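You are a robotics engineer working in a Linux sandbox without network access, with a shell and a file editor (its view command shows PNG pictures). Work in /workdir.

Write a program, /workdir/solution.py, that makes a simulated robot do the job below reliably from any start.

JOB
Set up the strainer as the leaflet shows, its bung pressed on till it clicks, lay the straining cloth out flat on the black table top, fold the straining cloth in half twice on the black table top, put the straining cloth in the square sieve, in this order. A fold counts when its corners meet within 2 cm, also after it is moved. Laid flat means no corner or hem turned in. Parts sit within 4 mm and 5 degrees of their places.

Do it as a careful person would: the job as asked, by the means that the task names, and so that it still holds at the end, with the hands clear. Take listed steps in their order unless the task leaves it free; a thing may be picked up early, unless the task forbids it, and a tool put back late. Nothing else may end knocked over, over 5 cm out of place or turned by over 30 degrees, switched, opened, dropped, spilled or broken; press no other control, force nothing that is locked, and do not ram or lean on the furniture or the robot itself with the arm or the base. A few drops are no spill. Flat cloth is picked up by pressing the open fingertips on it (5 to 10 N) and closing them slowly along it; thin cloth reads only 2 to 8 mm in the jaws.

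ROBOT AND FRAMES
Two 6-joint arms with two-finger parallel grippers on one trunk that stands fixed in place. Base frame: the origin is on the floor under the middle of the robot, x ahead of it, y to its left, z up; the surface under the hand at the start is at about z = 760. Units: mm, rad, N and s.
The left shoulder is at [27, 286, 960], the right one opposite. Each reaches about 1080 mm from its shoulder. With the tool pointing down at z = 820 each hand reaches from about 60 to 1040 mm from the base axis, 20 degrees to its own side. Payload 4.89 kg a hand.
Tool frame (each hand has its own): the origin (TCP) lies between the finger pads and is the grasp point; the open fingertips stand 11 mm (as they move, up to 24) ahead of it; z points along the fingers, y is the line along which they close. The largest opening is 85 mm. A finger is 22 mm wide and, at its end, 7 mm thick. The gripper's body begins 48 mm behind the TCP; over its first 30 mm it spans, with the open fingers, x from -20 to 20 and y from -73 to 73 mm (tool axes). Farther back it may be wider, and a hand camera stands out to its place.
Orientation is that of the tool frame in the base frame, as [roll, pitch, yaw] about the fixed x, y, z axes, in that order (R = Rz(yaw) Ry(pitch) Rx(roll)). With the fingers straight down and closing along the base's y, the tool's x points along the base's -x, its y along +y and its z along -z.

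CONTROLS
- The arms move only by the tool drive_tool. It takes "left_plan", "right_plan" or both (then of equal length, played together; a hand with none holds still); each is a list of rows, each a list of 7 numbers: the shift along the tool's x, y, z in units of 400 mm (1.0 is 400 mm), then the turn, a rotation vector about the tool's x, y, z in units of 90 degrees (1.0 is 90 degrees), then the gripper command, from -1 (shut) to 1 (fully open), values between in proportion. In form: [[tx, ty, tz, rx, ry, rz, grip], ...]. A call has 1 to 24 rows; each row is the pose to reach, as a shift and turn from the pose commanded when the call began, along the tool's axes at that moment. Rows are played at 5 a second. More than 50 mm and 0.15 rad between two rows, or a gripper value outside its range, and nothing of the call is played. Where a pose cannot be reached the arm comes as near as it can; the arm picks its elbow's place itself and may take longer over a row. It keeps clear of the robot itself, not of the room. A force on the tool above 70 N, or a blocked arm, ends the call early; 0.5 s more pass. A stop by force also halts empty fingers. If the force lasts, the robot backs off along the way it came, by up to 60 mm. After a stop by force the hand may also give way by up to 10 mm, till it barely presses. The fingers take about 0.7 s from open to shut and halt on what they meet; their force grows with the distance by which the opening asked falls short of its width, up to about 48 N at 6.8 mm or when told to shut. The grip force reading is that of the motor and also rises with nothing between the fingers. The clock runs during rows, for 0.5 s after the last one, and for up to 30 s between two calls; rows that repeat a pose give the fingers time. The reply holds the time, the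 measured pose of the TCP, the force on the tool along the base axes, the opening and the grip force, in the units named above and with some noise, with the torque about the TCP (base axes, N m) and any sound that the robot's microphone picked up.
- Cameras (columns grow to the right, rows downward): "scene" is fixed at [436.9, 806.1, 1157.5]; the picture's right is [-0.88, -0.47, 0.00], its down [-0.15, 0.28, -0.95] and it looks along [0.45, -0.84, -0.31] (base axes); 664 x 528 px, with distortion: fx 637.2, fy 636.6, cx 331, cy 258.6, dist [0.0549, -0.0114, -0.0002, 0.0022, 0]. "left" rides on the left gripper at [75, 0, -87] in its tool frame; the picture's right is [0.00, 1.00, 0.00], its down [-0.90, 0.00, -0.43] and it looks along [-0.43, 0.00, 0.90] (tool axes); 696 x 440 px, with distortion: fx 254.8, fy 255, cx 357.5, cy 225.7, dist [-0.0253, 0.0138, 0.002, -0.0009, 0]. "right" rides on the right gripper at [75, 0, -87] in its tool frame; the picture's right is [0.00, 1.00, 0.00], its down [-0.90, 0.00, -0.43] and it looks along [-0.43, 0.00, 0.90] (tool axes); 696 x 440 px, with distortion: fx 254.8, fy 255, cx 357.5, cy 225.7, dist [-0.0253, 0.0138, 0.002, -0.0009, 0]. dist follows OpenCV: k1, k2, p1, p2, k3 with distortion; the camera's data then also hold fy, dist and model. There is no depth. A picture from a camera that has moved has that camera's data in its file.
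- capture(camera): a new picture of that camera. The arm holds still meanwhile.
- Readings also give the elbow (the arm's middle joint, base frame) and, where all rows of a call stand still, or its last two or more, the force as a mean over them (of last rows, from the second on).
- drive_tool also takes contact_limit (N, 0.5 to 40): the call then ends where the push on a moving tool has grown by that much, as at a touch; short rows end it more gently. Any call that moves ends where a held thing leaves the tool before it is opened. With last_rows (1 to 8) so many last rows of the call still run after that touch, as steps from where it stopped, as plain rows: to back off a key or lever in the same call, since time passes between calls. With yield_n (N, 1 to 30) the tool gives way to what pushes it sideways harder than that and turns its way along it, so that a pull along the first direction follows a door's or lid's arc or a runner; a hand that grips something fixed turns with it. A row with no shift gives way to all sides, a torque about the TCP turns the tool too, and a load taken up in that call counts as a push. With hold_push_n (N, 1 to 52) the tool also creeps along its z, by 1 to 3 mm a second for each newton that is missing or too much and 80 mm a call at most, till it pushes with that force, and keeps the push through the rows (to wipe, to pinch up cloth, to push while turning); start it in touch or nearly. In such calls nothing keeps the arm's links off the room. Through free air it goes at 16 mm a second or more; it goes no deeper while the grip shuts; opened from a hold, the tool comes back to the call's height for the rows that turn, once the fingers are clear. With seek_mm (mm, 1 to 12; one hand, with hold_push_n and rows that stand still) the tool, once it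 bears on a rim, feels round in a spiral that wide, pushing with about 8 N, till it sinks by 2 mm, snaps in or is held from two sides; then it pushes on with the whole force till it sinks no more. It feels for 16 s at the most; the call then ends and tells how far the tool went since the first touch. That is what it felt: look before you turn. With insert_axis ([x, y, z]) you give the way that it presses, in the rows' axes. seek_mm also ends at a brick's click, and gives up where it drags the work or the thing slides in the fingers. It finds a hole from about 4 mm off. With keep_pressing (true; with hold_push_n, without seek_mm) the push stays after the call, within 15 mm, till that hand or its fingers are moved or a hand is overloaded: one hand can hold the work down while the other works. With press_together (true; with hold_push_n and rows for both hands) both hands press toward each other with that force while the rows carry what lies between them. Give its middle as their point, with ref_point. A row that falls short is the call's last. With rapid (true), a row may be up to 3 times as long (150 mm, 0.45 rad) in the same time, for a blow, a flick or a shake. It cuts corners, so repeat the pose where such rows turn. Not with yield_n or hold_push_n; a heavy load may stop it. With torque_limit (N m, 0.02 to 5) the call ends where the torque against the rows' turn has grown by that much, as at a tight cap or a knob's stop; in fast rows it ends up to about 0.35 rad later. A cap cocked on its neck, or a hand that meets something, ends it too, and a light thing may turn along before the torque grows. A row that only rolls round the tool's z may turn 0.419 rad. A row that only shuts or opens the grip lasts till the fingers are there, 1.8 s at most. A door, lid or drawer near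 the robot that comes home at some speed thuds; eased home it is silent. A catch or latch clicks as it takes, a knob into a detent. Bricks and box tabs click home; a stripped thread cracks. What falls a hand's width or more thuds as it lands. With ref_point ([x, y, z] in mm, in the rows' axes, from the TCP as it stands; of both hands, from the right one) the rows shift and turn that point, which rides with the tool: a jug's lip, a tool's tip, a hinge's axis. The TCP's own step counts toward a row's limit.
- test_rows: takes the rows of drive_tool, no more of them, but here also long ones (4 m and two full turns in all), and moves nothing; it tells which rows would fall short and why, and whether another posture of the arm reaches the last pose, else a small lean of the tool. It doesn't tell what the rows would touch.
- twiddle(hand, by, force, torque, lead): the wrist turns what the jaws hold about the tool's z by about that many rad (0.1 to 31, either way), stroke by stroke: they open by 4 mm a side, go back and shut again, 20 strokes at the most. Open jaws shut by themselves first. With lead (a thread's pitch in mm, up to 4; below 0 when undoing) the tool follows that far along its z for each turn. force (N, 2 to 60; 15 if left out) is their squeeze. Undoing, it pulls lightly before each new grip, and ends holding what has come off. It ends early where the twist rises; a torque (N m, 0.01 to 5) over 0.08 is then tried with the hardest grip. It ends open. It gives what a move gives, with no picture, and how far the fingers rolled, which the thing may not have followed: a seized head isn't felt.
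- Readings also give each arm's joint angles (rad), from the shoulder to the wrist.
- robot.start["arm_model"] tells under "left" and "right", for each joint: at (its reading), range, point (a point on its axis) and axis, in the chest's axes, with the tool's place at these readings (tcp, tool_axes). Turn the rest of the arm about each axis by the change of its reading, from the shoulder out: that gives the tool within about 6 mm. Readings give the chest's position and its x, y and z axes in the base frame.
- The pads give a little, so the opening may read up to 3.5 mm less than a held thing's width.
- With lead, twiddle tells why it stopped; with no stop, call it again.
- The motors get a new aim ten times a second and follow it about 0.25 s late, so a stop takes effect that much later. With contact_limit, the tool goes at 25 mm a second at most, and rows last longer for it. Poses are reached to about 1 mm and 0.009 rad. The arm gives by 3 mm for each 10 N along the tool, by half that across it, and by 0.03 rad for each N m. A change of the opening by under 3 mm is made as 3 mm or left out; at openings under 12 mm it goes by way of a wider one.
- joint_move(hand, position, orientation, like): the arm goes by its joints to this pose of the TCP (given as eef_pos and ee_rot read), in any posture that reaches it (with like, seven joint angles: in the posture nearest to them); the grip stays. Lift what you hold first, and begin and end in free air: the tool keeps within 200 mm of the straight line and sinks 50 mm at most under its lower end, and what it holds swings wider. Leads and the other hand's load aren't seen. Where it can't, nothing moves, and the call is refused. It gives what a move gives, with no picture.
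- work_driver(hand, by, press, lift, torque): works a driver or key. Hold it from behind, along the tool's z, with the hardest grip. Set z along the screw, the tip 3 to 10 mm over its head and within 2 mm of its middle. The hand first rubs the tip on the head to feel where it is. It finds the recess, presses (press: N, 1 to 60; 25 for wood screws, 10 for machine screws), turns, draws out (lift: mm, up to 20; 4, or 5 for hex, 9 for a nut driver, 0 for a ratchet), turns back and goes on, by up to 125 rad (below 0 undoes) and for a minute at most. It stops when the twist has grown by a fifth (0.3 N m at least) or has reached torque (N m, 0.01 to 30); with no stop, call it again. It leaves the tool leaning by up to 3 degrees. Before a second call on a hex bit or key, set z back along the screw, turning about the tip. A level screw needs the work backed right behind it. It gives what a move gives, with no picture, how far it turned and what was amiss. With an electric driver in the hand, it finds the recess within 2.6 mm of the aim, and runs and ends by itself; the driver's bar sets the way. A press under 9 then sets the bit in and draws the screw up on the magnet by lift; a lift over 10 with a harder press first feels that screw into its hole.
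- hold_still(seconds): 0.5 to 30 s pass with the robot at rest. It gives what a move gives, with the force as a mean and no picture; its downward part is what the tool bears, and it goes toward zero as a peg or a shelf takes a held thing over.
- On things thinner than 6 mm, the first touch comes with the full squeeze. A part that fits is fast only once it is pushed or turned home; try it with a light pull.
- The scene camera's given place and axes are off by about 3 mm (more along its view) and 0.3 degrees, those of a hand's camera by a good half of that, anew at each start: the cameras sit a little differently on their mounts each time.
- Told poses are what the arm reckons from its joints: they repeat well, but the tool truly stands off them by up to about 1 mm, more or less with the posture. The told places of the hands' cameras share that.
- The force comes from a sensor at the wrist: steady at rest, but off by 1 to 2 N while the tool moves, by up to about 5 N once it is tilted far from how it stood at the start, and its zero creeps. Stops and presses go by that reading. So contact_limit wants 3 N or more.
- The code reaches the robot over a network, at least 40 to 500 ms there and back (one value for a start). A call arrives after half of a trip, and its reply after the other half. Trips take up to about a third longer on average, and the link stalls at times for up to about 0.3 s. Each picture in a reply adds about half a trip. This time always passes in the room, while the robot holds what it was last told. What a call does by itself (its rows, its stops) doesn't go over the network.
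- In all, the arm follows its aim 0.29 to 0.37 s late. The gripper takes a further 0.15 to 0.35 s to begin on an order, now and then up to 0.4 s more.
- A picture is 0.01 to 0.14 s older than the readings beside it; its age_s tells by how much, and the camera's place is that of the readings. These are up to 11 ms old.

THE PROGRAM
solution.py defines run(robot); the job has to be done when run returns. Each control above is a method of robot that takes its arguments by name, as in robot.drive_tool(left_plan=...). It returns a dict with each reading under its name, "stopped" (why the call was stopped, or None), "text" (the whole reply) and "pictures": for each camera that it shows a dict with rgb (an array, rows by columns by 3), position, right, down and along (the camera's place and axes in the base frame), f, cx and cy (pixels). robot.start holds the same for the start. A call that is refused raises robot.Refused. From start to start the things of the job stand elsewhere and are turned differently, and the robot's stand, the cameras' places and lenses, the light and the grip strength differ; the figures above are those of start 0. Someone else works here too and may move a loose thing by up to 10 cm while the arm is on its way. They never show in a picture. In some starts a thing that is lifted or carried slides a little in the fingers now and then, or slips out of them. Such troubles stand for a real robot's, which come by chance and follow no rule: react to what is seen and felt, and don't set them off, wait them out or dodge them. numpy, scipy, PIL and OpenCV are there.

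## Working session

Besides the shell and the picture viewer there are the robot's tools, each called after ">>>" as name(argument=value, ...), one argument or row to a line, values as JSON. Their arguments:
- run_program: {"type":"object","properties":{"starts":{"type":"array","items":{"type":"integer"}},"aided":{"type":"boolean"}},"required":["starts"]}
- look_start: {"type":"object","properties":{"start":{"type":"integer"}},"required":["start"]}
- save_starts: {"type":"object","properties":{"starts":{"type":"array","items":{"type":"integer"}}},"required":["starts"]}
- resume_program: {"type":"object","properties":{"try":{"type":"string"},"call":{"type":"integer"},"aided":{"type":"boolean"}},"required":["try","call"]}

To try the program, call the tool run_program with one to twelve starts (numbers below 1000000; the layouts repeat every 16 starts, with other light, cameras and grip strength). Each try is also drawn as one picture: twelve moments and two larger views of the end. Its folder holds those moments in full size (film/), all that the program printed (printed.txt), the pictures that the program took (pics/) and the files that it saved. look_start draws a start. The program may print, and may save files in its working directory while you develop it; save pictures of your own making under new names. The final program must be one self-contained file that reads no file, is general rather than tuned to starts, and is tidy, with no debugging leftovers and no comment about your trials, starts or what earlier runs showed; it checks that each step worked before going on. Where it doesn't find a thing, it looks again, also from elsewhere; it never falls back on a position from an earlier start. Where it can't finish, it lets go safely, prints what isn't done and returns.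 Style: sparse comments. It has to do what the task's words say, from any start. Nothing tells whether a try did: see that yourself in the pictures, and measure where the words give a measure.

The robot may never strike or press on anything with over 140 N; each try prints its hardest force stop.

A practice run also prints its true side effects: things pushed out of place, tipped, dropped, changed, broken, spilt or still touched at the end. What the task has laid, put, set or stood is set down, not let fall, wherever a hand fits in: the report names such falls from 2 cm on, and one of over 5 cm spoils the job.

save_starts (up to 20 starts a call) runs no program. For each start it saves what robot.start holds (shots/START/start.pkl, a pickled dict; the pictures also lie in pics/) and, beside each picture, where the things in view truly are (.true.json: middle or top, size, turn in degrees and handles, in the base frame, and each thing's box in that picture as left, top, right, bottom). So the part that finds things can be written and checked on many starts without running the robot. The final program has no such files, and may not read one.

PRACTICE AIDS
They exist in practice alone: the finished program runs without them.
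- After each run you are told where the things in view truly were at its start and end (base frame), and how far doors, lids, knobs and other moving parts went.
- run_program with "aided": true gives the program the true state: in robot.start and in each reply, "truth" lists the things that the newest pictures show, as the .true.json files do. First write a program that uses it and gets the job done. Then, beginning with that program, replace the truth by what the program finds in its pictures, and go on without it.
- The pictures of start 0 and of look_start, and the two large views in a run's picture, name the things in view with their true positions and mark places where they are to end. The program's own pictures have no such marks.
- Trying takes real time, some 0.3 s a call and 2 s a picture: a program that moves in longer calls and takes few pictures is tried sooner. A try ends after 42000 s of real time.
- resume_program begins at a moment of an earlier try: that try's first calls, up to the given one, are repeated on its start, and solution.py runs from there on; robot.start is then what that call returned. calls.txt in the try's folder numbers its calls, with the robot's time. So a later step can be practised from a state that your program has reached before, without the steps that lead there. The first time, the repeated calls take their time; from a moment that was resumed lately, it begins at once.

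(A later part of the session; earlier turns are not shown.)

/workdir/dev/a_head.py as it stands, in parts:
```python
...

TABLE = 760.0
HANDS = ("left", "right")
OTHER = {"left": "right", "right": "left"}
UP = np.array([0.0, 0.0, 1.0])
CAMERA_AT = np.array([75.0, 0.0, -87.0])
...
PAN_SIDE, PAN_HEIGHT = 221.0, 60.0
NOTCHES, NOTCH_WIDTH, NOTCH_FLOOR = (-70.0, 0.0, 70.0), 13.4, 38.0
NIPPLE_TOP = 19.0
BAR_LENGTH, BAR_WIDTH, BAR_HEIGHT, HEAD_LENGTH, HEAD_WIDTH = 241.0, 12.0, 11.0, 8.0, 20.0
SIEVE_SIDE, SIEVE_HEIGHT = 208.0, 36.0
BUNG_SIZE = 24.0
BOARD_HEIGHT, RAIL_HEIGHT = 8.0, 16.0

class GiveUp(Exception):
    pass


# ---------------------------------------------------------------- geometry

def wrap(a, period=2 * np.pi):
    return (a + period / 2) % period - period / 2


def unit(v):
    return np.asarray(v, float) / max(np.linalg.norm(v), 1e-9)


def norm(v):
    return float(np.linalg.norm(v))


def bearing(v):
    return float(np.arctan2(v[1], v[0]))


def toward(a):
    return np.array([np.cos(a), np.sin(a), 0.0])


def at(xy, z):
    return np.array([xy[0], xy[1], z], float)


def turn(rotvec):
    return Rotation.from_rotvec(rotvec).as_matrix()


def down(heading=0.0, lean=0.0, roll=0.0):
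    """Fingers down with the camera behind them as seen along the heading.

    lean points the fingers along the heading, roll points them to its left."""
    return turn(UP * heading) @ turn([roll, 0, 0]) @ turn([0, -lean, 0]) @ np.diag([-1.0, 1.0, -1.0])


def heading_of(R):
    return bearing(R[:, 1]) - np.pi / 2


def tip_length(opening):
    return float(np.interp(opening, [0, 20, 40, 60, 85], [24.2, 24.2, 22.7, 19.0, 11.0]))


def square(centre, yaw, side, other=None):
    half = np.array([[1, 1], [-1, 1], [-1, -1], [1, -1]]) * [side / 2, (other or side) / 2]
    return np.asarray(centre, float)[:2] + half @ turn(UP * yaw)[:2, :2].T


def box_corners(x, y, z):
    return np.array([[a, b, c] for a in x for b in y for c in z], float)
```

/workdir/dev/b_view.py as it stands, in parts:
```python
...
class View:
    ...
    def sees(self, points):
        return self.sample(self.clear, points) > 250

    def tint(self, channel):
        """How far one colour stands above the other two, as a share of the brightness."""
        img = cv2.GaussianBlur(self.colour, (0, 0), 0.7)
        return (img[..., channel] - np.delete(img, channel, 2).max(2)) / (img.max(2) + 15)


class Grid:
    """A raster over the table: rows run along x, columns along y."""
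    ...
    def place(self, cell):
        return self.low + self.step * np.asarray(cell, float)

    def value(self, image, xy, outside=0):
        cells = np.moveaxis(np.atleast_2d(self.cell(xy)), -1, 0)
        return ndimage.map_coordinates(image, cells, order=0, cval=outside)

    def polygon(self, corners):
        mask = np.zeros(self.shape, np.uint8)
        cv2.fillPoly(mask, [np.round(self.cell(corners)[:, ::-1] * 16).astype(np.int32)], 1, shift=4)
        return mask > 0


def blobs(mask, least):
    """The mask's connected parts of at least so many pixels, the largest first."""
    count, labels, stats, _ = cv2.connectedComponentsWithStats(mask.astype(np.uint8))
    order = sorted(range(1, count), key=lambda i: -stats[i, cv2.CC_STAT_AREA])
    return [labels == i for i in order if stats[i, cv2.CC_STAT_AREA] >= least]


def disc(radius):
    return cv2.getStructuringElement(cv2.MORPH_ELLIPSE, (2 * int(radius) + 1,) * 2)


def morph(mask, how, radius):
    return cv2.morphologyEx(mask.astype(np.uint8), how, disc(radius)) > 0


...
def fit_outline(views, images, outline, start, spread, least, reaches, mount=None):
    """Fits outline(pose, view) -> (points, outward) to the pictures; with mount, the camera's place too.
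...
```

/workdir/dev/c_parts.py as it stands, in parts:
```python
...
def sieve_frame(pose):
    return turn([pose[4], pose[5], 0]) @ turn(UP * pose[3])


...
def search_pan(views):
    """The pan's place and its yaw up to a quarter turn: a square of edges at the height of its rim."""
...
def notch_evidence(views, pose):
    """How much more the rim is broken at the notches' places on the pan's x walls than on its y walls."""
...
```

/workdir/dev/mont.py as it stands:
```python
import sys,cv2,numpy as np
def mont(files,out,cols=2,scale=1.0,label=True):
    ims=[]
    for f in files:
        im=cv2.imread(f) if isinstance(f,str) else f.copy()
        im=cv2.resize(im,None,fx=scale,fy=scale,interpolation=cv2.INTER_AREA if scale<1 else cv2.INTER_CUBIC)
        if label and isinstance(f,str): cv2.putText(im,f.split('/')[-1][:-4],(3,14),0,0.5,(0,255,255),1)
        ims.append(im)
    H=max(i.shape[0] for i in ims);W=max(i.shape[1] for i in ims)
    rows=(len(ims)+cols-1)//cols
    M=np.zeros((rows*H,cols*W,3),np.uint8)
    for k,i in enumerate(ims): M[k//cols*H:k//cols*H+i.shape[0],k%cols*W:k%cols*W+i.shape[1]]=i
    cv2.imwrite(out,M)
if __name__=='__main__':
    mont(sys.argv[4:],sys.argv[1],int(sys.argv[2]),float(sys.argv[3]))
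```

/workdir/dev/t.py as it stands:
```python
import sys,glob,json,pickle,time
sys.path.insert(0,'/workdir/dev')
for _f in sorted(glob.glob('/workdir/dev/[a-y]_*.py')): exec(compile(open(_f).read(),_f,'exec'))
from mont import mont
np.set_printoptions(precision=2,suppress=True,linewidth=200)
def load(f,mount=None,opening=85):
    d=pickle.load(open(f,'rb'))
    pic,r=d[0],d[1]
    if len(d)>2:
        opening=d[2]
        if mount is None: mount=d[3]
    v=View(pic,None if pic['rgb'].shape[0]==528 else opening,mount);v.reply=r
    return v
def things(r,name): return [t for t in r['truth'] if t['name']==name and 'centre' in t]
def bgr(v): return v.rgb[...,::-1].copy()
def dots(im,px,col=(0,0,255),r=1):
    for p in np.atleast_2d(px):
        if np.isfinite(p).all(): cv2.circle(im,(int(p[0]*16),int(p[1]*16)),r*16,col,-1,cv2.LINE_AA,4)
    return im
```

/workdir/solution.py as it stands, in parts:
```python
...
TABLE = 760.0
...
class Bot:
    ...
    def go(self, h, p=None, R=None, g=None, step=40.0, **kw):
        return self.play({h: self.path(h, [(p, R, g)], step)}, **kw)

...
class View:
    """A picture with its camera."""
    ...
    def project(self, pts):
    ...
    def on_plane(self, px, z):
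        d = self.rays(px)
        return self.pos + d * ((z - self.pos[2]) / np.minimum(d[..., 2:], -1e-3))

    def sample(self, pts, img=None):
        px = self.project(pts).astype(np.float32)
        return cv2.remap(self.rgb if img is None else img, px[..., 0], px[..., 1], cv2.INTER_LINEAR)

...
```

View /workdir/tmp/a.png

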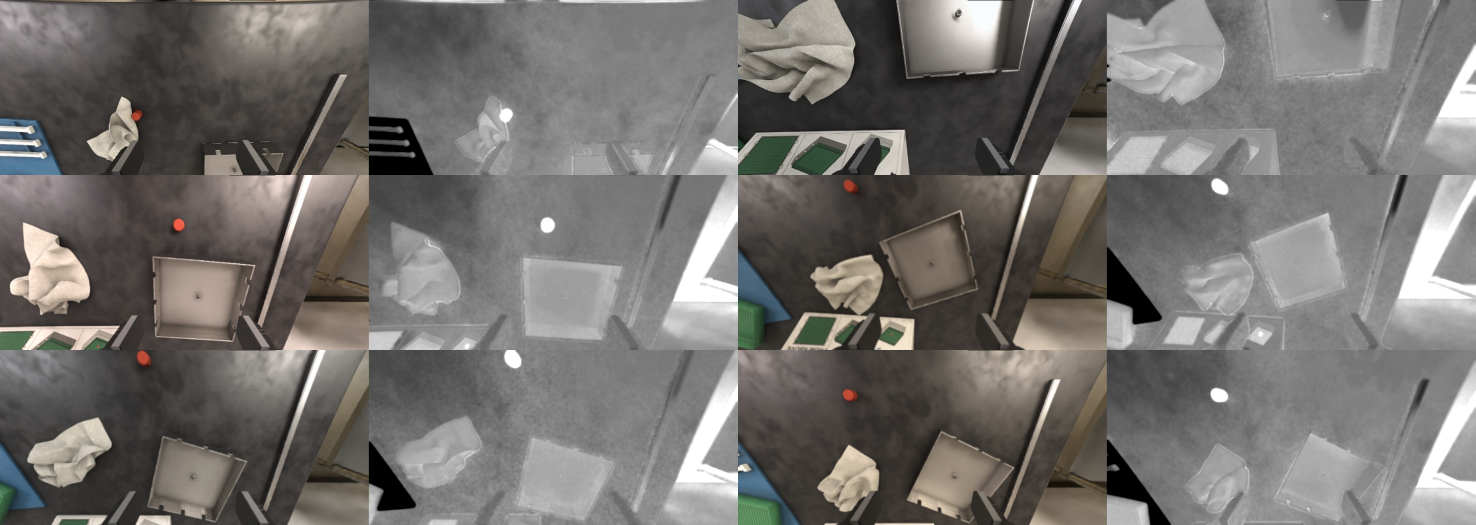

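```bash
cd /workdir; df -h . | tail -1
cat >> dev/c_parts.py <<'EOF'

def bar_frame(pose):
    return turn(UP * pose[3]) @ turn([0, pose[4], 0])


def bar_outline(pose, view):
    """pose: the middle, yaw, pitch."""
    half = BAR_LENGTH / 2
    points, outward = [], []
    for s in (-1, 1):
        edge = [([x, s * BAR_WIDTH / 2], [0, s]) for x in np.arange(-102, 103, 4.0)]
        edge += [([s * half, y], [s, 0]) for y in np.arange(-7, 7.1, 1.4)]
        edge += [([e * (half - x), s * HEAD_WIDTH / 2], [0, s]) for x in (3, 4, 5) for e in (-1, 1)]
        points += [[*p, BAR_HEIGHT / 2] for p, _ in edge]
        outward += [[*d, 0] for _, d in edge]
    R = bar_frame(pose)
    points, outward = pose[:3] + np.array(points) @ R.T, np.array(outward) @ R.T
    points -= np.outer(((view.pos - points) * outward).sum(1) > 0, R[:, 2] * BAR_HEIGHT)
    return points, outward


def whiteness(view):
    return view.colour.min(2)


def search_bars(view, z, low=(200, -750), high=(1150, 750)):
    """Places and yaws of bar-sized white streaks, the clearest first."""
    grid = Grid(low, high, 2.0)
    plane = grid.plane(z)
    seen = view.sees(plane)
    level = cv2.GaussianBlur(np.log(view.sample(whiteness(view), plane) + 20), (0, 0), 1.0)

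    def shifted(image, d):
        M = np.float32([[1, 0, -d[1] / grid.step], [0, 1, -d[0] / grid.step]])
        return cv2.warpAffine(image, M, image.shape[::-1], borderMode=cv2.BORDER_REPLICATE)

    best, yaws = np.zeros(grid.shape, np.float32), np.zeros(grid.shape)
    for yaw in np.radians(np.arange(0, 180, 2.0)):
        d, n = toward(yaw)[:2], toward(yaw + np.pi / 2)[:2]
        ridge = np.clip(level - np.maximum(shifted(level, n * 15), shifted(level, -n * 15)), 0, 0.4) * seen
        kernel = np.zeros((121, 121), np.float32)
        ends = 60 + np.outer([-1, 1], d) * (BAR_LENGTH / 2 - 2) / grid.step
        cv2.line(kernel, *(tuple(int(round(16 * c)) for c in e[::-1]) for e in ends), 1.0, 1, shift=4)
        score = cv2.filter2D(ridge.astype(np.float32), -1, kernel / kernel.sum())
        beyond = np.maximum(*(shifted(ridge.astype(np.float32), s * d * (BAR_LENGTH / 2 + 22)) for s in (-1, 1)))
        score -= 0.8 * beyond
        yaws[score > best] = yaw
        best = np.maximum(best, score)
    found = []
    while best.max() > 0.2 and len(found) < 6:
        cell = np.unravel_index(np.argmax(best), grid.shape)
        found.append(np.r_[grid.place(cell), z, yaws[cell], 0.0])
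        best[grid.polygon(square(found[-1], yaws[cell], 2 * BAR_LENGTH, 36))] = 0
    return found


def common_mask(views, masks, grid, z, least=2):
    """Where on the plane z every picture that sees the place shows the mask."""
    plane = grid.plane(z)
    seen = np.array([v.sees(plane) for v in views])
    hit = np.array([v.sample(m.astype(np.uint8) * 255, plane) > 127 for v, m in zip(views, masks)])
    return (hit | ~seen).all(0) & (seen.sum(0) >= min(least, len(views)))


def search_bung(views, grid):
    masks = [morph(v.tint(0) > 0.33, cv2.MORPH_DILATE, 2) for v in views]
    for least in (2, 1):
        for z in (TABLE + 14, TABLE + 40, TABLE + 70):
            found = blobs(common_mask(views, masks, grid, z, least), 330 / grid.step ** 2)
            found = [b for b in found if b.sum() < 3000 / grid.step ** 2]
            if found:
                return at(grid.xy[found[0]].mean(0), z)
    return None


def red_blob(view, near):
    """The whole outline, in pixels, of the bung-sized red thing nearest to a place."""
    size = view.K[0, 0] * BUNG_SIZE / ((near - view.pos) @ view.axes[2])
    best = None
    for blob in blobs(view.tint(0) > 0.3, 0.4 * size ** 2):
        px = np.argwhere(blob)[:, ::-1]
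        off = norm(px.mean(0) - view.project(near)) / size
        if off < 5.5 and view.clear[blob].min() > 0 and (best is None or off < best[0]):
            best = off, cv2.convexHull(px.astype(np.float32))[:, 0]
    return None if best is None else best[1]


def fit_bung(views, near):
    """The bung's middle and axis from its outlines; the axis points to its closed end."""
    outlines = [red_blob(v, near) for v in views]
    if any(o is None for o in outlines):
        return None
    angles = np.linspace(0, 2 * np.pi, 36, endpoint=False)
    fan = np.c_[np.cos(angles), np.sin(angles)]

    def misses(centre, axis, grow):
        a = unit(np.cross(axis, [0.3, 0.5, 0.81]))
        ring = fan @ [a, np.cross(axis, a)] * BUNG_SIZE / 2
        ends = [ring + axis * h for h in (-BUNG_SIZE / 2, BUNG_SIZE / 2 - 2)] + [0.85 * ring + axis * BUNG_SIZE / 2]
        hull = centre + np.vstack(ends)
        return np.concatenate([(v.project(hull) @ fan.T).max(0) + grow - (o @ fan.T).max(0)
                               for v, o in zip(views, outlines)])

    guess = views[-1].on_plane(outlines[-1].mean(0), near[2])
    fits = [least_squares(lambda x: np.r_[misses(x[:3], UP, x[3]), x[3]], np.r_[guess, 0], loss="soft_l1")]
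    for yaw in np.arange(4) * np.pi / 4:
        fits.append(least_squares(lambda x: np.r_[misses(x[:3], toward(x[4]), x[3]), x[3]],
                                  np.r_[guess, 0, yaw], loss="soft_l1"))
    x = min(fits, key=lambda f: f.cost * (1 if len(f.x) == 4 else 1.5)).x
    return x[:3], UP.copy() if len(x) == 4 else toward(x[4])


def shows_hole(view, centre, axis):
    """Whether the bung's end along axis is its open one."""
    a = unit(np.cross(axis, [0.3, 0.5, 0.81]))
    angles = np.linspace(0, 2 * np.pi, 16, endpoint=False)
    ring = np.c_[np.cos(angles), np.sin(angles)] @ [a, np.cross(axis, a)]
    face = centre + axis * BUNG_SIZE / 2
    inner, outer = (np.mean(view.sample(view.colour[..., 0].copy(), face + ring * r)) for r in (3.0, 8.5))
    return inner < 0.8 * outer


def search_sieve(views, grid):
    masks = [morph(v.tint(1) > 0.09, cv2.MORPH_CLOSE, 4) for v in views]
    for z in (TABLE + 30, TABLE + 70):
        for blob in blobs(common_mask(views, masks, grid, z, 1), 22000 / grid.step ** 2):
            (x, y), size, angle = cv2.minAreaRect(grid.xy[blob].astype(np.float32))
            if 150 < min(size) and max(size) < 290:
                return np.array([x, y, z + 12, np.radians(angle), 0, 0, SIEVE_SIDE])
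    return None


def cloth_mask(view, zone):
    """The pixels of light, sharply outlined stuff within zone; gleams on the table have soft outlines."""
    zone = zone & (view.clear > 0)
    level = np.log(cv2.GaussianBlur(view.grey, (0, 0), 0.8) + 10)
    smooth = cv2.GaussianBlur(view.colour, (0, 0), 2.0)
    warmth = (smooth[..., :2].mean(2) - smooth[..., 2]) / (smooth.mean(2) + 10)
    coloured = np.max([view.tint(0) - 0.12, view.tint(1), view.tint(2)], axis=0) > 0.1
    zone &= ~morph(coloured, cv2.MORPH_DILATE, 2)
    if zone.sum() < 500:
        return np.zeros_like(zone)
    dark = zone & (level <= np.percentile(level[zone], 30))
    score = level - np.median(level[dark]) + 7 * np.clip(warmth - np.median(warmth[dark]), -0.1, 0.1)
    score = ndimage.median_filter(score, 3)
    slope = np.hypot(cv2.Sobel(level, cv2.CV_32F, 1, 0), cv2.Sobel(level, cv2.CV_32F, 0, 1)) / 8
    top = np.percentile(score[zone], 99)
    seeds = np.zeros(zone.shape, np.int32)
    seeds[~zone | morph(score < 0.3 * top, cv2.MORPH_ERODE, 1)] = 1
    seeds[morph(zone & (score > 0.68 * top), cv2.MORPH_ERODE, 1)] = 2
    relief = np.clip(level * 80 - 250, 0, 255).astype(np.uint8)
    mask = cv2.watershed(cv2.merge([relief] * 3), seeds) != 1
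    mask &= zone
    keep = np.zeros_like(mask)
    sharp = cv2.dilate(slope, disc(2))
    for blob in blobs(ndimage.binary_fill_holes(mask), 150):
        rim = blob & ~morph(blob, cv2.MORPH_ERODE, 1) & morph(zone, cv2.MORPH_ERODE, 3)
        if rim.sum() > 20 and np.median(sharp[rim]) > 0.08:
            keep |= blob
    return keep

EOF
cat > dev/d_table.py <<'EOF'

# ---------------------------------------------------------------- the table

class Table:
    """What stands where on the table, as a map of heights."""

    def __init__(self):
        self.grid = Grid((150, -800), (1250, 850), 3.0)
        self.top = np.zeros(self.grid.shape, bool)
        self.things = {}
        self.leaflet = np.zeros(self.grid.shape)

    def mark(self, name, corners, height):
        self.things[name] = self.grid.polygon(corners), height

    def heights(self, without=(), margin=0.0):
        out = self.leaflet.copy()
        for name, (mask, height) in self.things.items():
            if name not in without:
                out = np.maximum(out, mask * height)
        if margin:
            out = cv2.dilate(out, disc(np.ceil(margin / self.grid.step)))
        return TABLE + out

    def bare(self, without=()):
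        return self.top & (self.heights(without) <= TABLE)

    def room(self, without=()):
        """The distance from each cell to the nearest thing or edge."""
        return ndimage.distance_transform_edt(np.pad(self.bare(without), 1))[1:-1, 1:-1] * self.grid.step

    def zone(self, view, margin=6.0):
        """The pixels in which nothing but the table top or the cloth can show."""
        rows, cols = np.indices(view.grey.shape)
        px = np.dstack([cols, rows])[::2, ::2].astype(float)
        heights = self.heights(("cloth",), margin)
        ok = self.grid.value(morph(self.top, cv2.MORPH_ERODE, 1), view.on_plane(px, TABLE))
        for z in TABLE + np.array([0.5, 20, 40, 60, 84]):
            ok &= self.grid.value(heights, view.on_plane(px, z), 0) < z
        return cv2.resize(ok.astype(np.uint8), view.grey.shape[::-1], interpolation=cv2.INTER_NEAREST) > 0

    def find_top(self, views):
        """The top ends toward the robot where the floor begins to show."""
        grid = self.grid
        floor = []
        for v in views:
            c = cv2.GaussianBlur(v.colour, (0, 0), 1.0)
            floor.append(((c[..., 0] - c[..., 2]) / (c.mean(2) + 10) > 0.17) & (v.tint(0) < 0.25))
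        shows = np.zeros(grid.shape, bool)
        for v, mask in zip(views, floor):
            shows |= common_mask([v], [mask], grid, TABLE)
        shows = morph(shows, cv2.MORPH_OPEN, 2)
        x, y = grid.xy[:, 0, 0], grid.xy[0, :, 1]
        middle = np.abs(y - 50) < 400
        rows = np.flatnonzero((shows[:, middle].mean(1) > 0.3) & (x < 560))
        if not len(rows):
            return False
        band = np.abs(x - x[rows[-1]]) < 40
        ends = [(y[j], x[np.flatnonzero(shows[:, j] & band)[-1]]) for j in np.flatnonzero(middle)
                if (shows[:, j] & band).any()]
        ends = np.array(ends)
        line = least_squares(lambda k: k[0] + k[1] * ends[:, 0] - ends[:, 1], [x[rows[-1]], 0], loss="cauchy", f_scale=3).x
        self.top = grid.xy[..., 0] > line[0] + line[1] * grid.xy[..., 1] + 4
        self.top &= (grid.xy[..., 0] < line[0] + 740) & (np.abs(grid.xy[..., 1] - 50) < 480)
        return True

    def find_board(self, views):
        grid = self.grid
        masks = [np.maximum(v.tint(2), v.tint(1)) > 0.1 for v in views]
        plane = grid.plane(TABLE + BOARD_HEIGHT)
        votes = sum((v.sample(v.tint(2), plane) > 0.12) * v.sees(plane) * 1.0 for v in views)
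        blue = (votes > 0) & common_mask(views, [morph(m, cv2.MORPH_CLOSE, 8) for m in masks], grid, plane[0, 0, 2], 1)
        blue = morph(morph(blue & (grid.xy[..., 0] > grid.xy[self.top][:, 0].min()), cv2.MORPH_OPEN, 2), cv2.MORPH_CLOSE, 6)
        found = blobs(blue, 25000 / grid.step ** 2)
        if not found:
            return False
        self.mark("board", cv2.boxPoints(cv2.minAreaRect(grid.xy[found[0]].astype(np.float32))), RAIL_HEIGHT)
        return True

    def find_leaflet(self, views):
        """The leaflet's foot is the long straight step from the dark table to white paper."""
        grid = self.grid
        plane = grid.plane(TABLE + 2)
        total, count = np.zeros(grid.shape, np.float32), np.zeros(grid.shape, np.float32)
        for v in views:
            level = np.log(v.sample(whiteness(v), plane) + 20)
            seen = morph(v.sees(plane), cv2.MORPH_ERODE, 3)
            total += np.clip(np.roll(level, -2, 0) - np.roll(level, 2, 0), 0, 0.7) * seen
            count += seen
        step = total / np.maximum(count, 1) * (grid.xy[..., 0] < grid.xy[self.top][:, 0].max() - 60)
        step *= grid.xy[..., 0] > 560
        best = (0.3, None, 0.0)
        for yaw in np.radians(np.arange(-20, 21, 1.0)):
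            kernel = np.zeros((151, 151), np.float32)
            ends = 75 + np.outer([-1, 1], toward(yaw + np.pi / 2)[:2]) * 210 / grid.step
            cv2.line(kernel, *(tuple(int(round(16 * c)) for c in e[::-1]) for e in ends), 1.0, 1, shift=4)
            score = cv2.filter2D(step.astype(np.float32), -1, kernel / kernel.sum())
            cell = np.unravel_index(np.argmax(score), grid.shape)
            if score[cell] > best[0]:
                best = score[cell], grid.place(cell), yaw
        if best[1] is None:
            return False
        behind, aside = np.moveaxis((grid.xy - best[1]) @ turn(UP * best[2])[:2, :2], -1, 0)
        self.leaflet = np.clip(behind * 2.0 + 12, 0, 270) * ((behind > -4) & (np.abs(aside) < 222))
        return True

    def cloth_in(self, views):
        """The cloth's footprint on the map, or None."""
        masks = [cloth_mask(v, self.zone(v)) for v in views]
        found = blobs(morph(common_mask(views, masks, self.grid, TABLE + 4, 1), cv2.MORPH_OPEN, 1), 8000 / self.grid.step ** 2)
        return found[0] if found else None

EOF
cat > tmp/t3.py <<'EOF'
exec(open('/workdir/dev/t.py').read())
ims=[]
for D in sorted(glob.glob('runs/008_*')):
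    S=[load(f) for f in sorted(glob.glob(D+'/p_0[1-4]*'))]
    tr=lambda n:[x for v in S for x in v.reply['truth'] if x['name']==n and ('centre' in x or 'black' in n)]
    t0=time.time();T=Table();ok=[T.find_top(S),T.find_board(S),T.find_leaflet(S)]
    p=tr('straining pan')[0];T.mark('pan',square(p['centre'],np.radians(p['yaw']),225),60)
    bung=search_bung(S,T.grid);sv=search_sieve(S,T.grid);T.mark('sieve',square(sv,sv[3],215),44)
    bars=search_bars(S[1],780)
    cl=T.cloth_in(S)
    print(D[-2:],ok,'edge',T.grid.xy[T.top][:,0].min(),[t['top'][0]-380 for t in tr('black table top')[:1]],'bung',(bung-tr('drain bung')[0]['centre']).round(),'sieve',(sv[:2]-tr('square sieve')[0]['centre'][:2]).round(),round(wrap(np.degrees(sv[3])-tr('square sieve')[0]['yaw'],90)),
       'bars',[min(round(norm(b[:2]-t['centre'][:2])) for t in tr('support bar')) for b in bars],round(time.time()-t0,1))
    V=[load(f) for f in sorted(glob.glob(D+'/p_*sieve*'))];B=[load(f) for f in sorted(glob.glob(D+'/p_*bars*'))]
    x,m,sh=fit_outline(V+[S[1],S[3]],[v.tint(1)*200 for v in V+[S[1],S[3]]],sieve_outline,sv,[20,20,10,.2,.05,.05,1],2,(12,6,3,2),np.zeros(6))
    print('   sieve',(x[:3]-tr('square sieve')[0]['centre']).round(1),np.degrees(x[4:6]).round(1),x[6].round(1),m[:3],round(sh,2))
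    out=[]
    for b in bars[:3]:
        x,m,sh=fit_outline(B,[whiteness(v) for v in B],bar_outline,b,[20,20,10,.2,.05],3,(12,6,3,2),np.zeros(6))
        t=min(tr('support bar'),key=lambda t:norm(x[:2]-t['centre'][:2]));out.append((x[:3]-t['centre']).round(1));out.append(round(sh,2))
    print('   bars',*out,m[:3])
    im=S[2].sample(S[2].rgb,T.grid.plane(760));sn=S[0].sees(T.grid.plane(760))&(T.grid.xy[...,0]<640);im[sn]=S[0].sample(S[0].rgb,T.grid.plane(760))[sn];im=im[...,::-1].copy()
    for mk,col in [(T.top,(0,255,0)),(T.heights()>760,(0,0,255)),(cl,(255,255,0))]:
        if mk is not None: cv2.drawContours(im,cv2.findContours(mk.astype(np.uint8),cv2.RETR_LIST,cv2.CHAIN_APPROX_NONE)[0],-1,col,1)
    ims.append(im[10:330,40:500])
mont(ims,'tmp/a.png',3,1)
EOF
python3 tmp/t3.py
```

```text
/dev/vda        252G  1.7G   80G   2% /
16 [True, True, True] edge 357.0 [395.0] bung [-1.  5.  2.] sieve [ 8. -7.] 0 bars [938, 411] 4.5
   sieve [-1.6 -0.6 22.8] [0.5 0.5] 208.9 [-0.19 -0.46 -0.83] 0.87
   bars [ -6. 938.  -1.] 0.0 [232. 339.  -1.] 0.0 [0. 0. 0.]
18 [True, True, True] edge 255.0 [295.0] bung [-4. -1.  2.] sieve [ 3. -2.] 1 bars [3, 3, 3, 877, 450, 464] 4.2
   sieve [-0.7  0.9 18.1] [ 0.4 -0.1] 209.0 [-0.   -0.19 -0.82] 0.95
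   bars [-0.7 -0.2 -1.8] 0.82 [-0.  -0.5 -1.9] 0.68 [-0.1  0.6 -1.3] 0.6 [-1.11 -0.45 -0.62]
19 [True, True, True] edge 354.0 [395.0] bung [-1. -0.  2.] sieve [ 5. -6.] -1 bars [5, 967, 10, 755, 3] 4.1
   sieve [-0.8  1.4 17.9] [ 0.3 -0.1] 209.3 [-0.12 -0.47 -1.42] 0.91
   bars [ 0.5 -0.7 -1.3] 0.58 [ 76. 964.  -1.] 0.0 [ 0.3  1.4 -2.2] 0.68 [1.3  0.99 1.02]
21 [True, True, True] edge 360.0 [395.0] bung [-0. -3.  2.] sieve [ 6. -1.] -1 bars [10, 1, 994, 8] 4.2
   sieve [ 3.1 -0.6 18. ] [0.3 0.5] 209.4 [ 0.05 -0.19  1.17] 0.93
   bars [ 1.2 -1.   0.7] 0.8 [0.9 0.2 0.3] 0.78 [ 88. 990.  -1.] 0.0 [0. 0. 0.]
23 [True, True, True] edge 207.0 [245.0] bung [-2. -4.  2.] sieve [ 4. -3.] 0 bars [2, 1, 2, 889] 4.2
   sieve [ 0.5  2.1 15.8] [-1.2 -0.9] 209.6 [-0.08  0.14  3.62] 0.9
   bars [-0.1  2.4  0.8] 0.85 [0.  2.  0.6] 0.78 [-0.1  2.1  0.7] 0.84 [ 0.29 -0.52 -0.33]
24 [True, True, True] edge 207.0 [245.0] bung [-3.  1.  2.] sieve [-0. -2.] 0 bars [5, 4, 4, 443, 923, 565] 4.1
   sieve [-2.5  3.2 20.1] [-0.5  3.5] 210.8 [-0.11 -0.59 -1.86] 0.74
   bars [-1.   3.1 -0.1] 0.89 [-0.   2.4 -1.3] 0.9 [-0.3  3.3 -1.2] 0.85 [-0.09  1.96  2.36]
26 [True, True, True] edge 210.0 [245.0] bung [-1. -1.  2.] sieve [ 1. -7.] 0 bars [9, 2, 8, 356, 1002, 538] 4.1
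   sieve [-0.2 -1.3 15.3] [-0.2  0.4] 209.0 [-0.09 -0.07  2.67] 0.88
   bars [-4.3 -1.9 -0.6] 0.6 [-3.5  0.4 -1.6] 0.68 [-2.9  0.  -1.6] 0.63 [ 0.77 -0.69 -0.95]
31 [True, True, True] edge 207.0 [245.0] bung [-1. -2.  2.] sieve [ 3. -3.] 0 bars [9, 4, 9, 570, 844, 367] 3.9
   sieve [ 1.7 -2.6 18.7] [0.5 1. ] 210.8 [-0.07  0.83  4.31] 0.85
   bars [-1.8 -2.7  4.7] 0.68 [-0.3 -1.5  3.3] 0.73 [-0.6 -0.   3.7] 0.7 [0.65 0.27 1.18]
```

View /workdir/tmp/a.png

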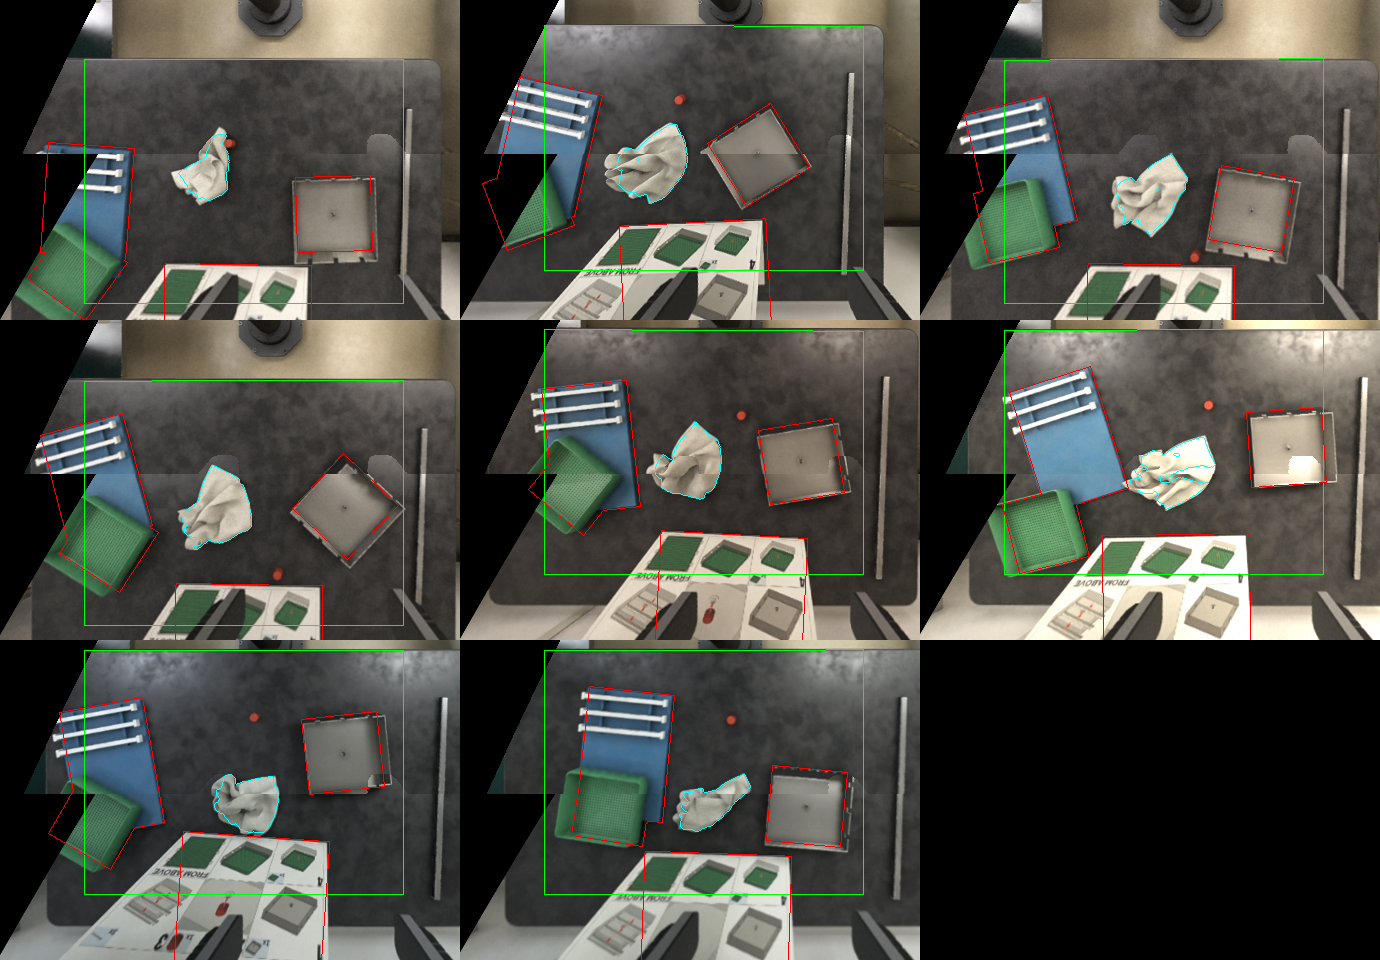

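```bash
cd /workdir; cat > tmp/t4.py <<'EOF'
exec(open('/workdir/dev/t.py').read())
def outl(pose,view):
    global BAR_LENGTH,BAR_WIDTH,BAR_HEIGHT,HEAD_WIDTH
    BAR_LENGTH,BAR_WIDTH,BAR_HEIGHT,HEAD_WIDTH=pose[5:9]
    return bar_outline(pose,view)
for D in sorted(glob.glob('runs/008_*')):
    S=[load(f) for f in sorted(glob.glob(D+'/p_0[1-4]*'))]
    V=[load(f) for f in sorted(glob.glob(D+'/p_*sieve*'))];B=[load(f) for f in sorted(glob.glob(D+'/p_*bars*'))]
    t=things(V[0].reply,'square sieve')[0];sv=np.r_[np.array(t['centre'])+[0,0,18],np.radians(t['yaw']),0,0,208]
    x,m,sh=fit_outline(V+[S[1],S[3]],[v.tint(1)*200 for v in V+[S[1],S[3]]],sieve_outline,sv,[20,20,.5,.2,.05,.05,2],2,(12,6,3,2),np.zeros(6))
    out=[]
    for t in things(B[0].reply,'support bar')[:2]:
        b=np.r_[t['centre'],np.radians(t['yaw']),0,241,12,11,20]
        x,m2,sh=fit_outline(B,[whiteness(v) for v in B],outl,b,[20,20,.5,.2,.05,3,3,3,3],3,(6,3,2,2),m)
        out+=[x[5:].round(1),round(sh,2)]
    print(D[-2:],*out)
EOF
python3 tmp/t4.py
```

```text
16 [241.7  10.9  10.8  20. ] 1.0 [242.   11.1   8.6  20.2] 1.0
18 [240.7  11.    9.7  19.9] 1.0 [241.   11.    8.1  20.1] 0.98
19 [243.1  11.1  -1.   20.1] 1.0 [240.8  11.    8.7  20. ] 1.0
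21 [243.7  11.5  -0.6  20.6] 1.0 [241.9  11.4   7.1  20.4] 1.0
23 [241.5  11.2  10.3  20.3] 0.97 [241.8  11.3   8.6  20.3] 1.0
24 [241.6  11.3   9.5  20.2] 0.97 [241.5  11.4   8.3  20.4] 1.0
26 [240.6  11.   10.1  20. ] 0.99 [241.   11.1   7.7  20.2] 1.0
31 [243.   11.2  10.3  20.4] 1.0 [243.2  11.3   8.3  20.5] 0.99
```

```bash
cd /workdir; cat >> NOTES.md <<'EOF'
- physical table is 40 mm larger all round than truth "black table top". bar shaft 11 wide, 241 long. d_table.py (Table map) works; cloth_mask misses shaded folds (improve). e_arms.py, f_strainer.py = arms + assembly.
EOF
python3 - <<'EOF'
s=open('/workdir/dev/a_head.py').read()
s=s.replace('241.0, 12.0, 11.0, 8.0, 20.0','241.0, 11.0, 10.5, 8.0, 20.0')
s=s.replace('''class GiveUp(Exception):
    pass
''','''class GiveUp(Exception):
    """The job can't go on."""


class Mishap(Exception):
    """A step went wrong; it may be tried again after a new look."""
''')
open('/workdir/dev/a_head.py','w').write(s)
s=open('/workdir/dev/d_table.py').read()
s=s.replace('''        self.top &= (grid.xy[..., 0] < line[0] + 740) & (np.abs(grid.xy[..., 1] - 50) < 480)
        return True
''','''        self.top &= grid.xy[..., 0] < line[0] + TABLE_DEPTH
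        return True

    def trim_top(self):
        """Sideways, only the stretch that things stand on is known to be table."""
        y = self.grid.xy[..., 1]
        taken = y[self.things["board"][0] | self.things["pan"][0]]
        self.top &= (y > taken.min()) & (y < taken.max() + 15)
''')
s=s.replace('''    def __init__(self):
        self.grid = Grid((150''','''    def __init__(self):
        self.grid = Grid((150''')
open('/workdir/dev/d_table.py','w').write(s)
s=open('/workdir/dev/a_head.py').read()
s=s.replace('TABLE = 760.0\n','TABLE, TABLE_DEPTH = 760.0, 800.0\n')
open('/workdir/dev/a_head.py','w').write(s)
EOF
cat > dev/e_arms.py <<'EOF'

# ---------------------------------------------------------------- the arms

def gripper_points(opening):
    """Points on the skin of the gripper and its camera, in the tool's frame."""
    w, tip = opening / 2, tip_length(opening)
    layers = [(tip, 11, w, w + 7), (tip - 22, 12, w, w + 14), (tip - 44, 16, w, w + 26), (tip - 62, 20, 0, max(w + 31, 52))]
    points = [[x, s * y, z] for z, half, inner, outer in layers for s in (-1, 1)
              for x in (-half, 0, half) for y in np.linspace(inner, outer, 3)]
    ring = np.array([toward(a) for a in np.arange(12) * np.pi / 6])
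    camera = box_corners((50, 75, 98), (-24, 0, 24), (-72, -115))
    return np.vstack([points, ring * 44 - UP * 75, ring * 46 - UP * 140, ring * 62 - UP * 200, camera])


class Arms:
    def __init__(self, robot, table):
        self.robot, self.table = robot, table
        self.now = robot.start
        self.asked = {h: 85.0 if self.width(h) > 83 else self.width(h) for h in HANDS}
        self.mount = {h: np.zeros(6) for h in HANDS}
        self.load = {h: np.zeros((0, 3)) for h in HANDS}
        self.sounds = ""
        chest = np.array(robot.start["chest position"], float)
        self.base = {h: chest + robot.start["arm_model"][h]["point"][0] for h in HANDS}

    def pos(self, hand):
        return np.array(self.now[hand + "_eef_pos"], float)

    def rot(self, hand):
        return Rotation.from_euler("xyz", self.now[hand + "_ee_rot"]).as_matrix()

    def width(self, hand):
        return self.now[hand + "_gripper_width"]

    def force(self, hand):
        return np.array(self.now[hand + "_ft_force"], float)

    def torque(self, hand):
        return np.array(self.now[hand + "_wrist_torque"], float)

    def look(self, camera):
        pic = self.robot.capture(camera=camera)["pictures"][camera]
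        return View(pic, self.width(camera), self.mount[camera]) if camera in HANDS else View(pic)

    def rest(self, seconds=0.5):
        self.now = self.robot.hold_still(seconds=seconds)

    def azimuth(self, hand, p, R):
        """The direction of the arm's plane."""
        wrist = p - 242 * R[:, 2] - self.base[hand]
        aside = np.arcsin(min(133 / max(norm(wrist[:2]), 1), 1))
        return bearing(wrist) + (aside if hand == "left" else -aside)

    def slack(self, hand, p, R):
        """How many mm, roughly, the pose lies within the arm's reach; below 0 if outside."""
        wrist = p - 242 * R[:, 2] - self.base[hand]
        azimuth = self.azimuth(hand, p, R)
        out, across = toward(azimuth), toward(azimuth + np.pi / 2)
        elbow_side = wrist - 100 * unit(np.cross(R[:, 2], across))
        span = np.hypot(elbow_side @ out, elbow_side[2])
        twist = abs(wrap(heading_of(R) - azimuth))
        return min(803 - span, span - 200, 400 * (2.9 - twist))

    def clearance(self, p, R, points, heights):
        world = p + points @ R.T
        return float((world[:, 2] - self.table.grid.value(heights, world, TABLE)).min())

    def play(self, paths, **options):
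        """Runs lists of (position, rotation, opening). True if a touch ended them."""
        count = max(len(path) for path in paths.values())
        for first in range(0, count, 24):
            plans = {}
            for hand, path in paths.items():
                p0, R0 = self.pos(hand), self.rot(hand)
                rows = [path[min(k, len(path) - 1)] for k in range(first, min(first + 24, count))]
                plans[hand + "_plan"] = [
                    np.r_[R0.T @ (p - p0) / 400, Rotation.from_matrix(R0.T @ R).as_rotvec() / (np.pi / 2),
                          np.clip(opening / 42.5 - 1, -1, 1)].tolist() for p, R, opening in rows]
                self.asked[hand] = rows[-1][2]
            try:
                self.now = self.robot.drive_tool(**plans, **options)
            except self.robot.Refused as refusal:
                self.rest()
                raise Mishap(f"a move was refused: {refusal}")
            self.sounds += self.now["text"]
            why = self.now["stopped"]
            if why and "as much as was asked" in why:
                return True
            if why:
                raise Mishap(why)
        return False

    def rows(self, ways, step):
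        """Even rows through each hand's waypoints (position, rotation, opening); None keeps a value."""
        paths = {hand: [] for hand in ways}
        last = {hand: (self.pos(hand), self.rot(hand), self.asked[hand]) for hand in ways}
        for stage in zip(*ways.values()):
            legs, count = {}, 1
            for hand, way in zip(ways, stage):
                p0, R0, _ = last[hand]
                way = (*way, None, None)[:3]
                p, R, opening = (old if new is None else new for old, new in zip(last[hand], way))
                p = np.asarray(p, float)
                a0, a1 = self.azimuth(hand, p0, R0), self.azimuth(hand, p, R)
                swing = wrap(heading_of(R) - a1) - wrap(heading_of(R0) - a0) + wrap(a1 - a0)
                tilt = Rotation.from_matrix(R0.T @ turn(-UP * swing) @ R).as_rotvec()
                legs[hand], last[hand] = (p0, R0, p, swing, tilt, opening), (p, R, opening)
                count = max(count, norm(p - p0) / step, np.hypot(swing, norm(tilt)) / 0.13)
            count = int(np.ceil(count))
            for hand, (p0, R0, p, swing, tilt, opening) in legs.items():
                paths[hand] += [(p0 + (p - p0) * f, turn(UP * swing * f) @ R0 @ turn(tilt * f), opening)
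                                for f in np.arange(1, count + 1) / count]
        return paths

    def move_all(self, ways, step=44.0, **options):
        return self.play(self.rows(ways, step), **options)

    def move(self, hand, p=None, R=None, opening=None, step=44.0, **options):
        return self.move_all({hand: [(p, R, opening)]}, step, **options)

    def settle(self, hand, p, R):
        for _ in range(3):
            if norm(self.pos(hand) - p) < 0.45 and Rotation.from_matrix(R.T @ self.rot(hand)).magnitude() < 0.0025:
                return
            self.move(hand, p, R)

    def jaws(self, hand, opening):
        self.play({hand: [(self.pos(hand), self.rot(hand), opening)] * 3})

    def route(self, hand, p, R, opening=None, margin=18.0):
        """Waypoints up, across at the least height that clears everything, and down."""
        p0, R0 = self.pos(hand), self.rot(hand)
        opening = self.asked[hand] if opening is None else opening
        points = np.vstack([gripper_points(max(opening, self.width(hand))), self.load[hand]])
        heights = self.table.heights(margin=12)
        level = self.rows({hand: [(at(p, p0[2]), R)]}, 20.0)[hand]
        z = p0[2] + margin - min(self.clearance(q, Q, points, heights) for q, Q, _ in level + [(p0, R0, 0)])
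        if z <= min(p0[2], p[2]):
            return [(p0, R0), (p, R, opening), (p,)]
        return [(at(p0, max(z, p0[2])), R0), (at(p, max(z, p[2])), R, opening), (p,)]

    def travel(self, hand, p, R, opening=None, step=44.0):
        self.give_way(OTHER[hand], p)
        self.move_all({hand: self.route(hand, p, R, opening)}, step)
        if norm(self.pos(hand) - p) > 4:
            self.move(hand, p, R, step=step)
        if norm(self.pos(hand) - p) > 8:
            raise Mishap(f"the {hand} hand doesn't get to its place")

    def home(self, hand):
        return at(self.base[hand] + [380, 40 if hand == "left" else -40, 0], TABLE + 270), down()

    def park(self, hand):
        if norm(self.pos(hand) - self.home(hand)[0]) > 20:
            self.move_all({hand: self.route(hand, *self.home(hand), margin=40)})

    def give_way(self, hand, p):
        """Parks an idle hand that is near where the other one is going."""
        side = 1 if hand == "left" else -1
        inner = min(side * self.pos(hand)[1], side * self.base[hand][1])
        if self.width(hand) > 14 and inner - max(side * p[1], side * self.pos(OTHER[hand])[1]) < 330:
            self.park(hand)

    def eye_pose(self, hand, target, heading, height, ahead, lean=0.0):
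        """A pose with the camera so far over and behind the target, or as near to that as is safe."""
        heights, points = self.table.heights(margin=12), gripper_points(85)
        inward = unit(at(self.base[hand] - target, 0))
        for back in np.arange(0, 260, 15.0):
            R = down(heading, lean)
            p = target + UP * height - toward(heading) * ahead + inward * back - R @ CAMERA_AT
            if self.slack(hand, p, R) > 0 and self.clearance(p, R, points, heights) > 25:
                return p, R
        return None

    def inspect(self, hand, target, heading, height, ahead, opening=85.0):
        for change in (0, 0.5, -0.5, 1.0, -1.0, np.pi):
            pose = self.eye_pose(hand, np.asarray(target, float)[:3], heading + change, height, ahead)
            if pose is not None:
                self.travel(hand, *pose, opening)
                return self.look(hand)
        raise Mishap(f"the {hand} hand can't look there")

EOF
cat > dev/f_strainer.py <<'EOF'

# ---------------------------------------------------------------- the job

class Bench:
    """Finding things, and the grasps that all parts share."""

    def __init__(self, robot):
        self.table = Table()
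        self.arms = Arms(robot, self.table)
        self.pan = None

    def overview(self, shift=0.0):
        views = []
        for x, lean in ((400.0, -0.1), (690.0, 0.0)):
            self.arms.move_all({h: [(at(self.arms.pos(h), max(self.arms.pos(h)[2], TABLE + 300)),),
                                    ([x + shift, y + shift, TABLE + 440], down(0, lean), 85.0)]
                                for h, y in zip(HANDS, (260, -210))}, 48.0)
            views += [self.arms.look(h) for h in HANDS]
        return views

    def survey(self):
        table = self.table
        for shift in (0.0, 60.0, -50.0):
            views = self.overview(shift)
            pan = search_pan(views)
            if pan is not None and table.find_top(views) and table.find_board(views) and table.find_leaflet(views):
                break
        else:
            raise GiveUp("the table, the pan, the board or the leaflet can't be seen")
        self.set_pan(pan)
        table.trim_top()
        self.note_loose_things(views)
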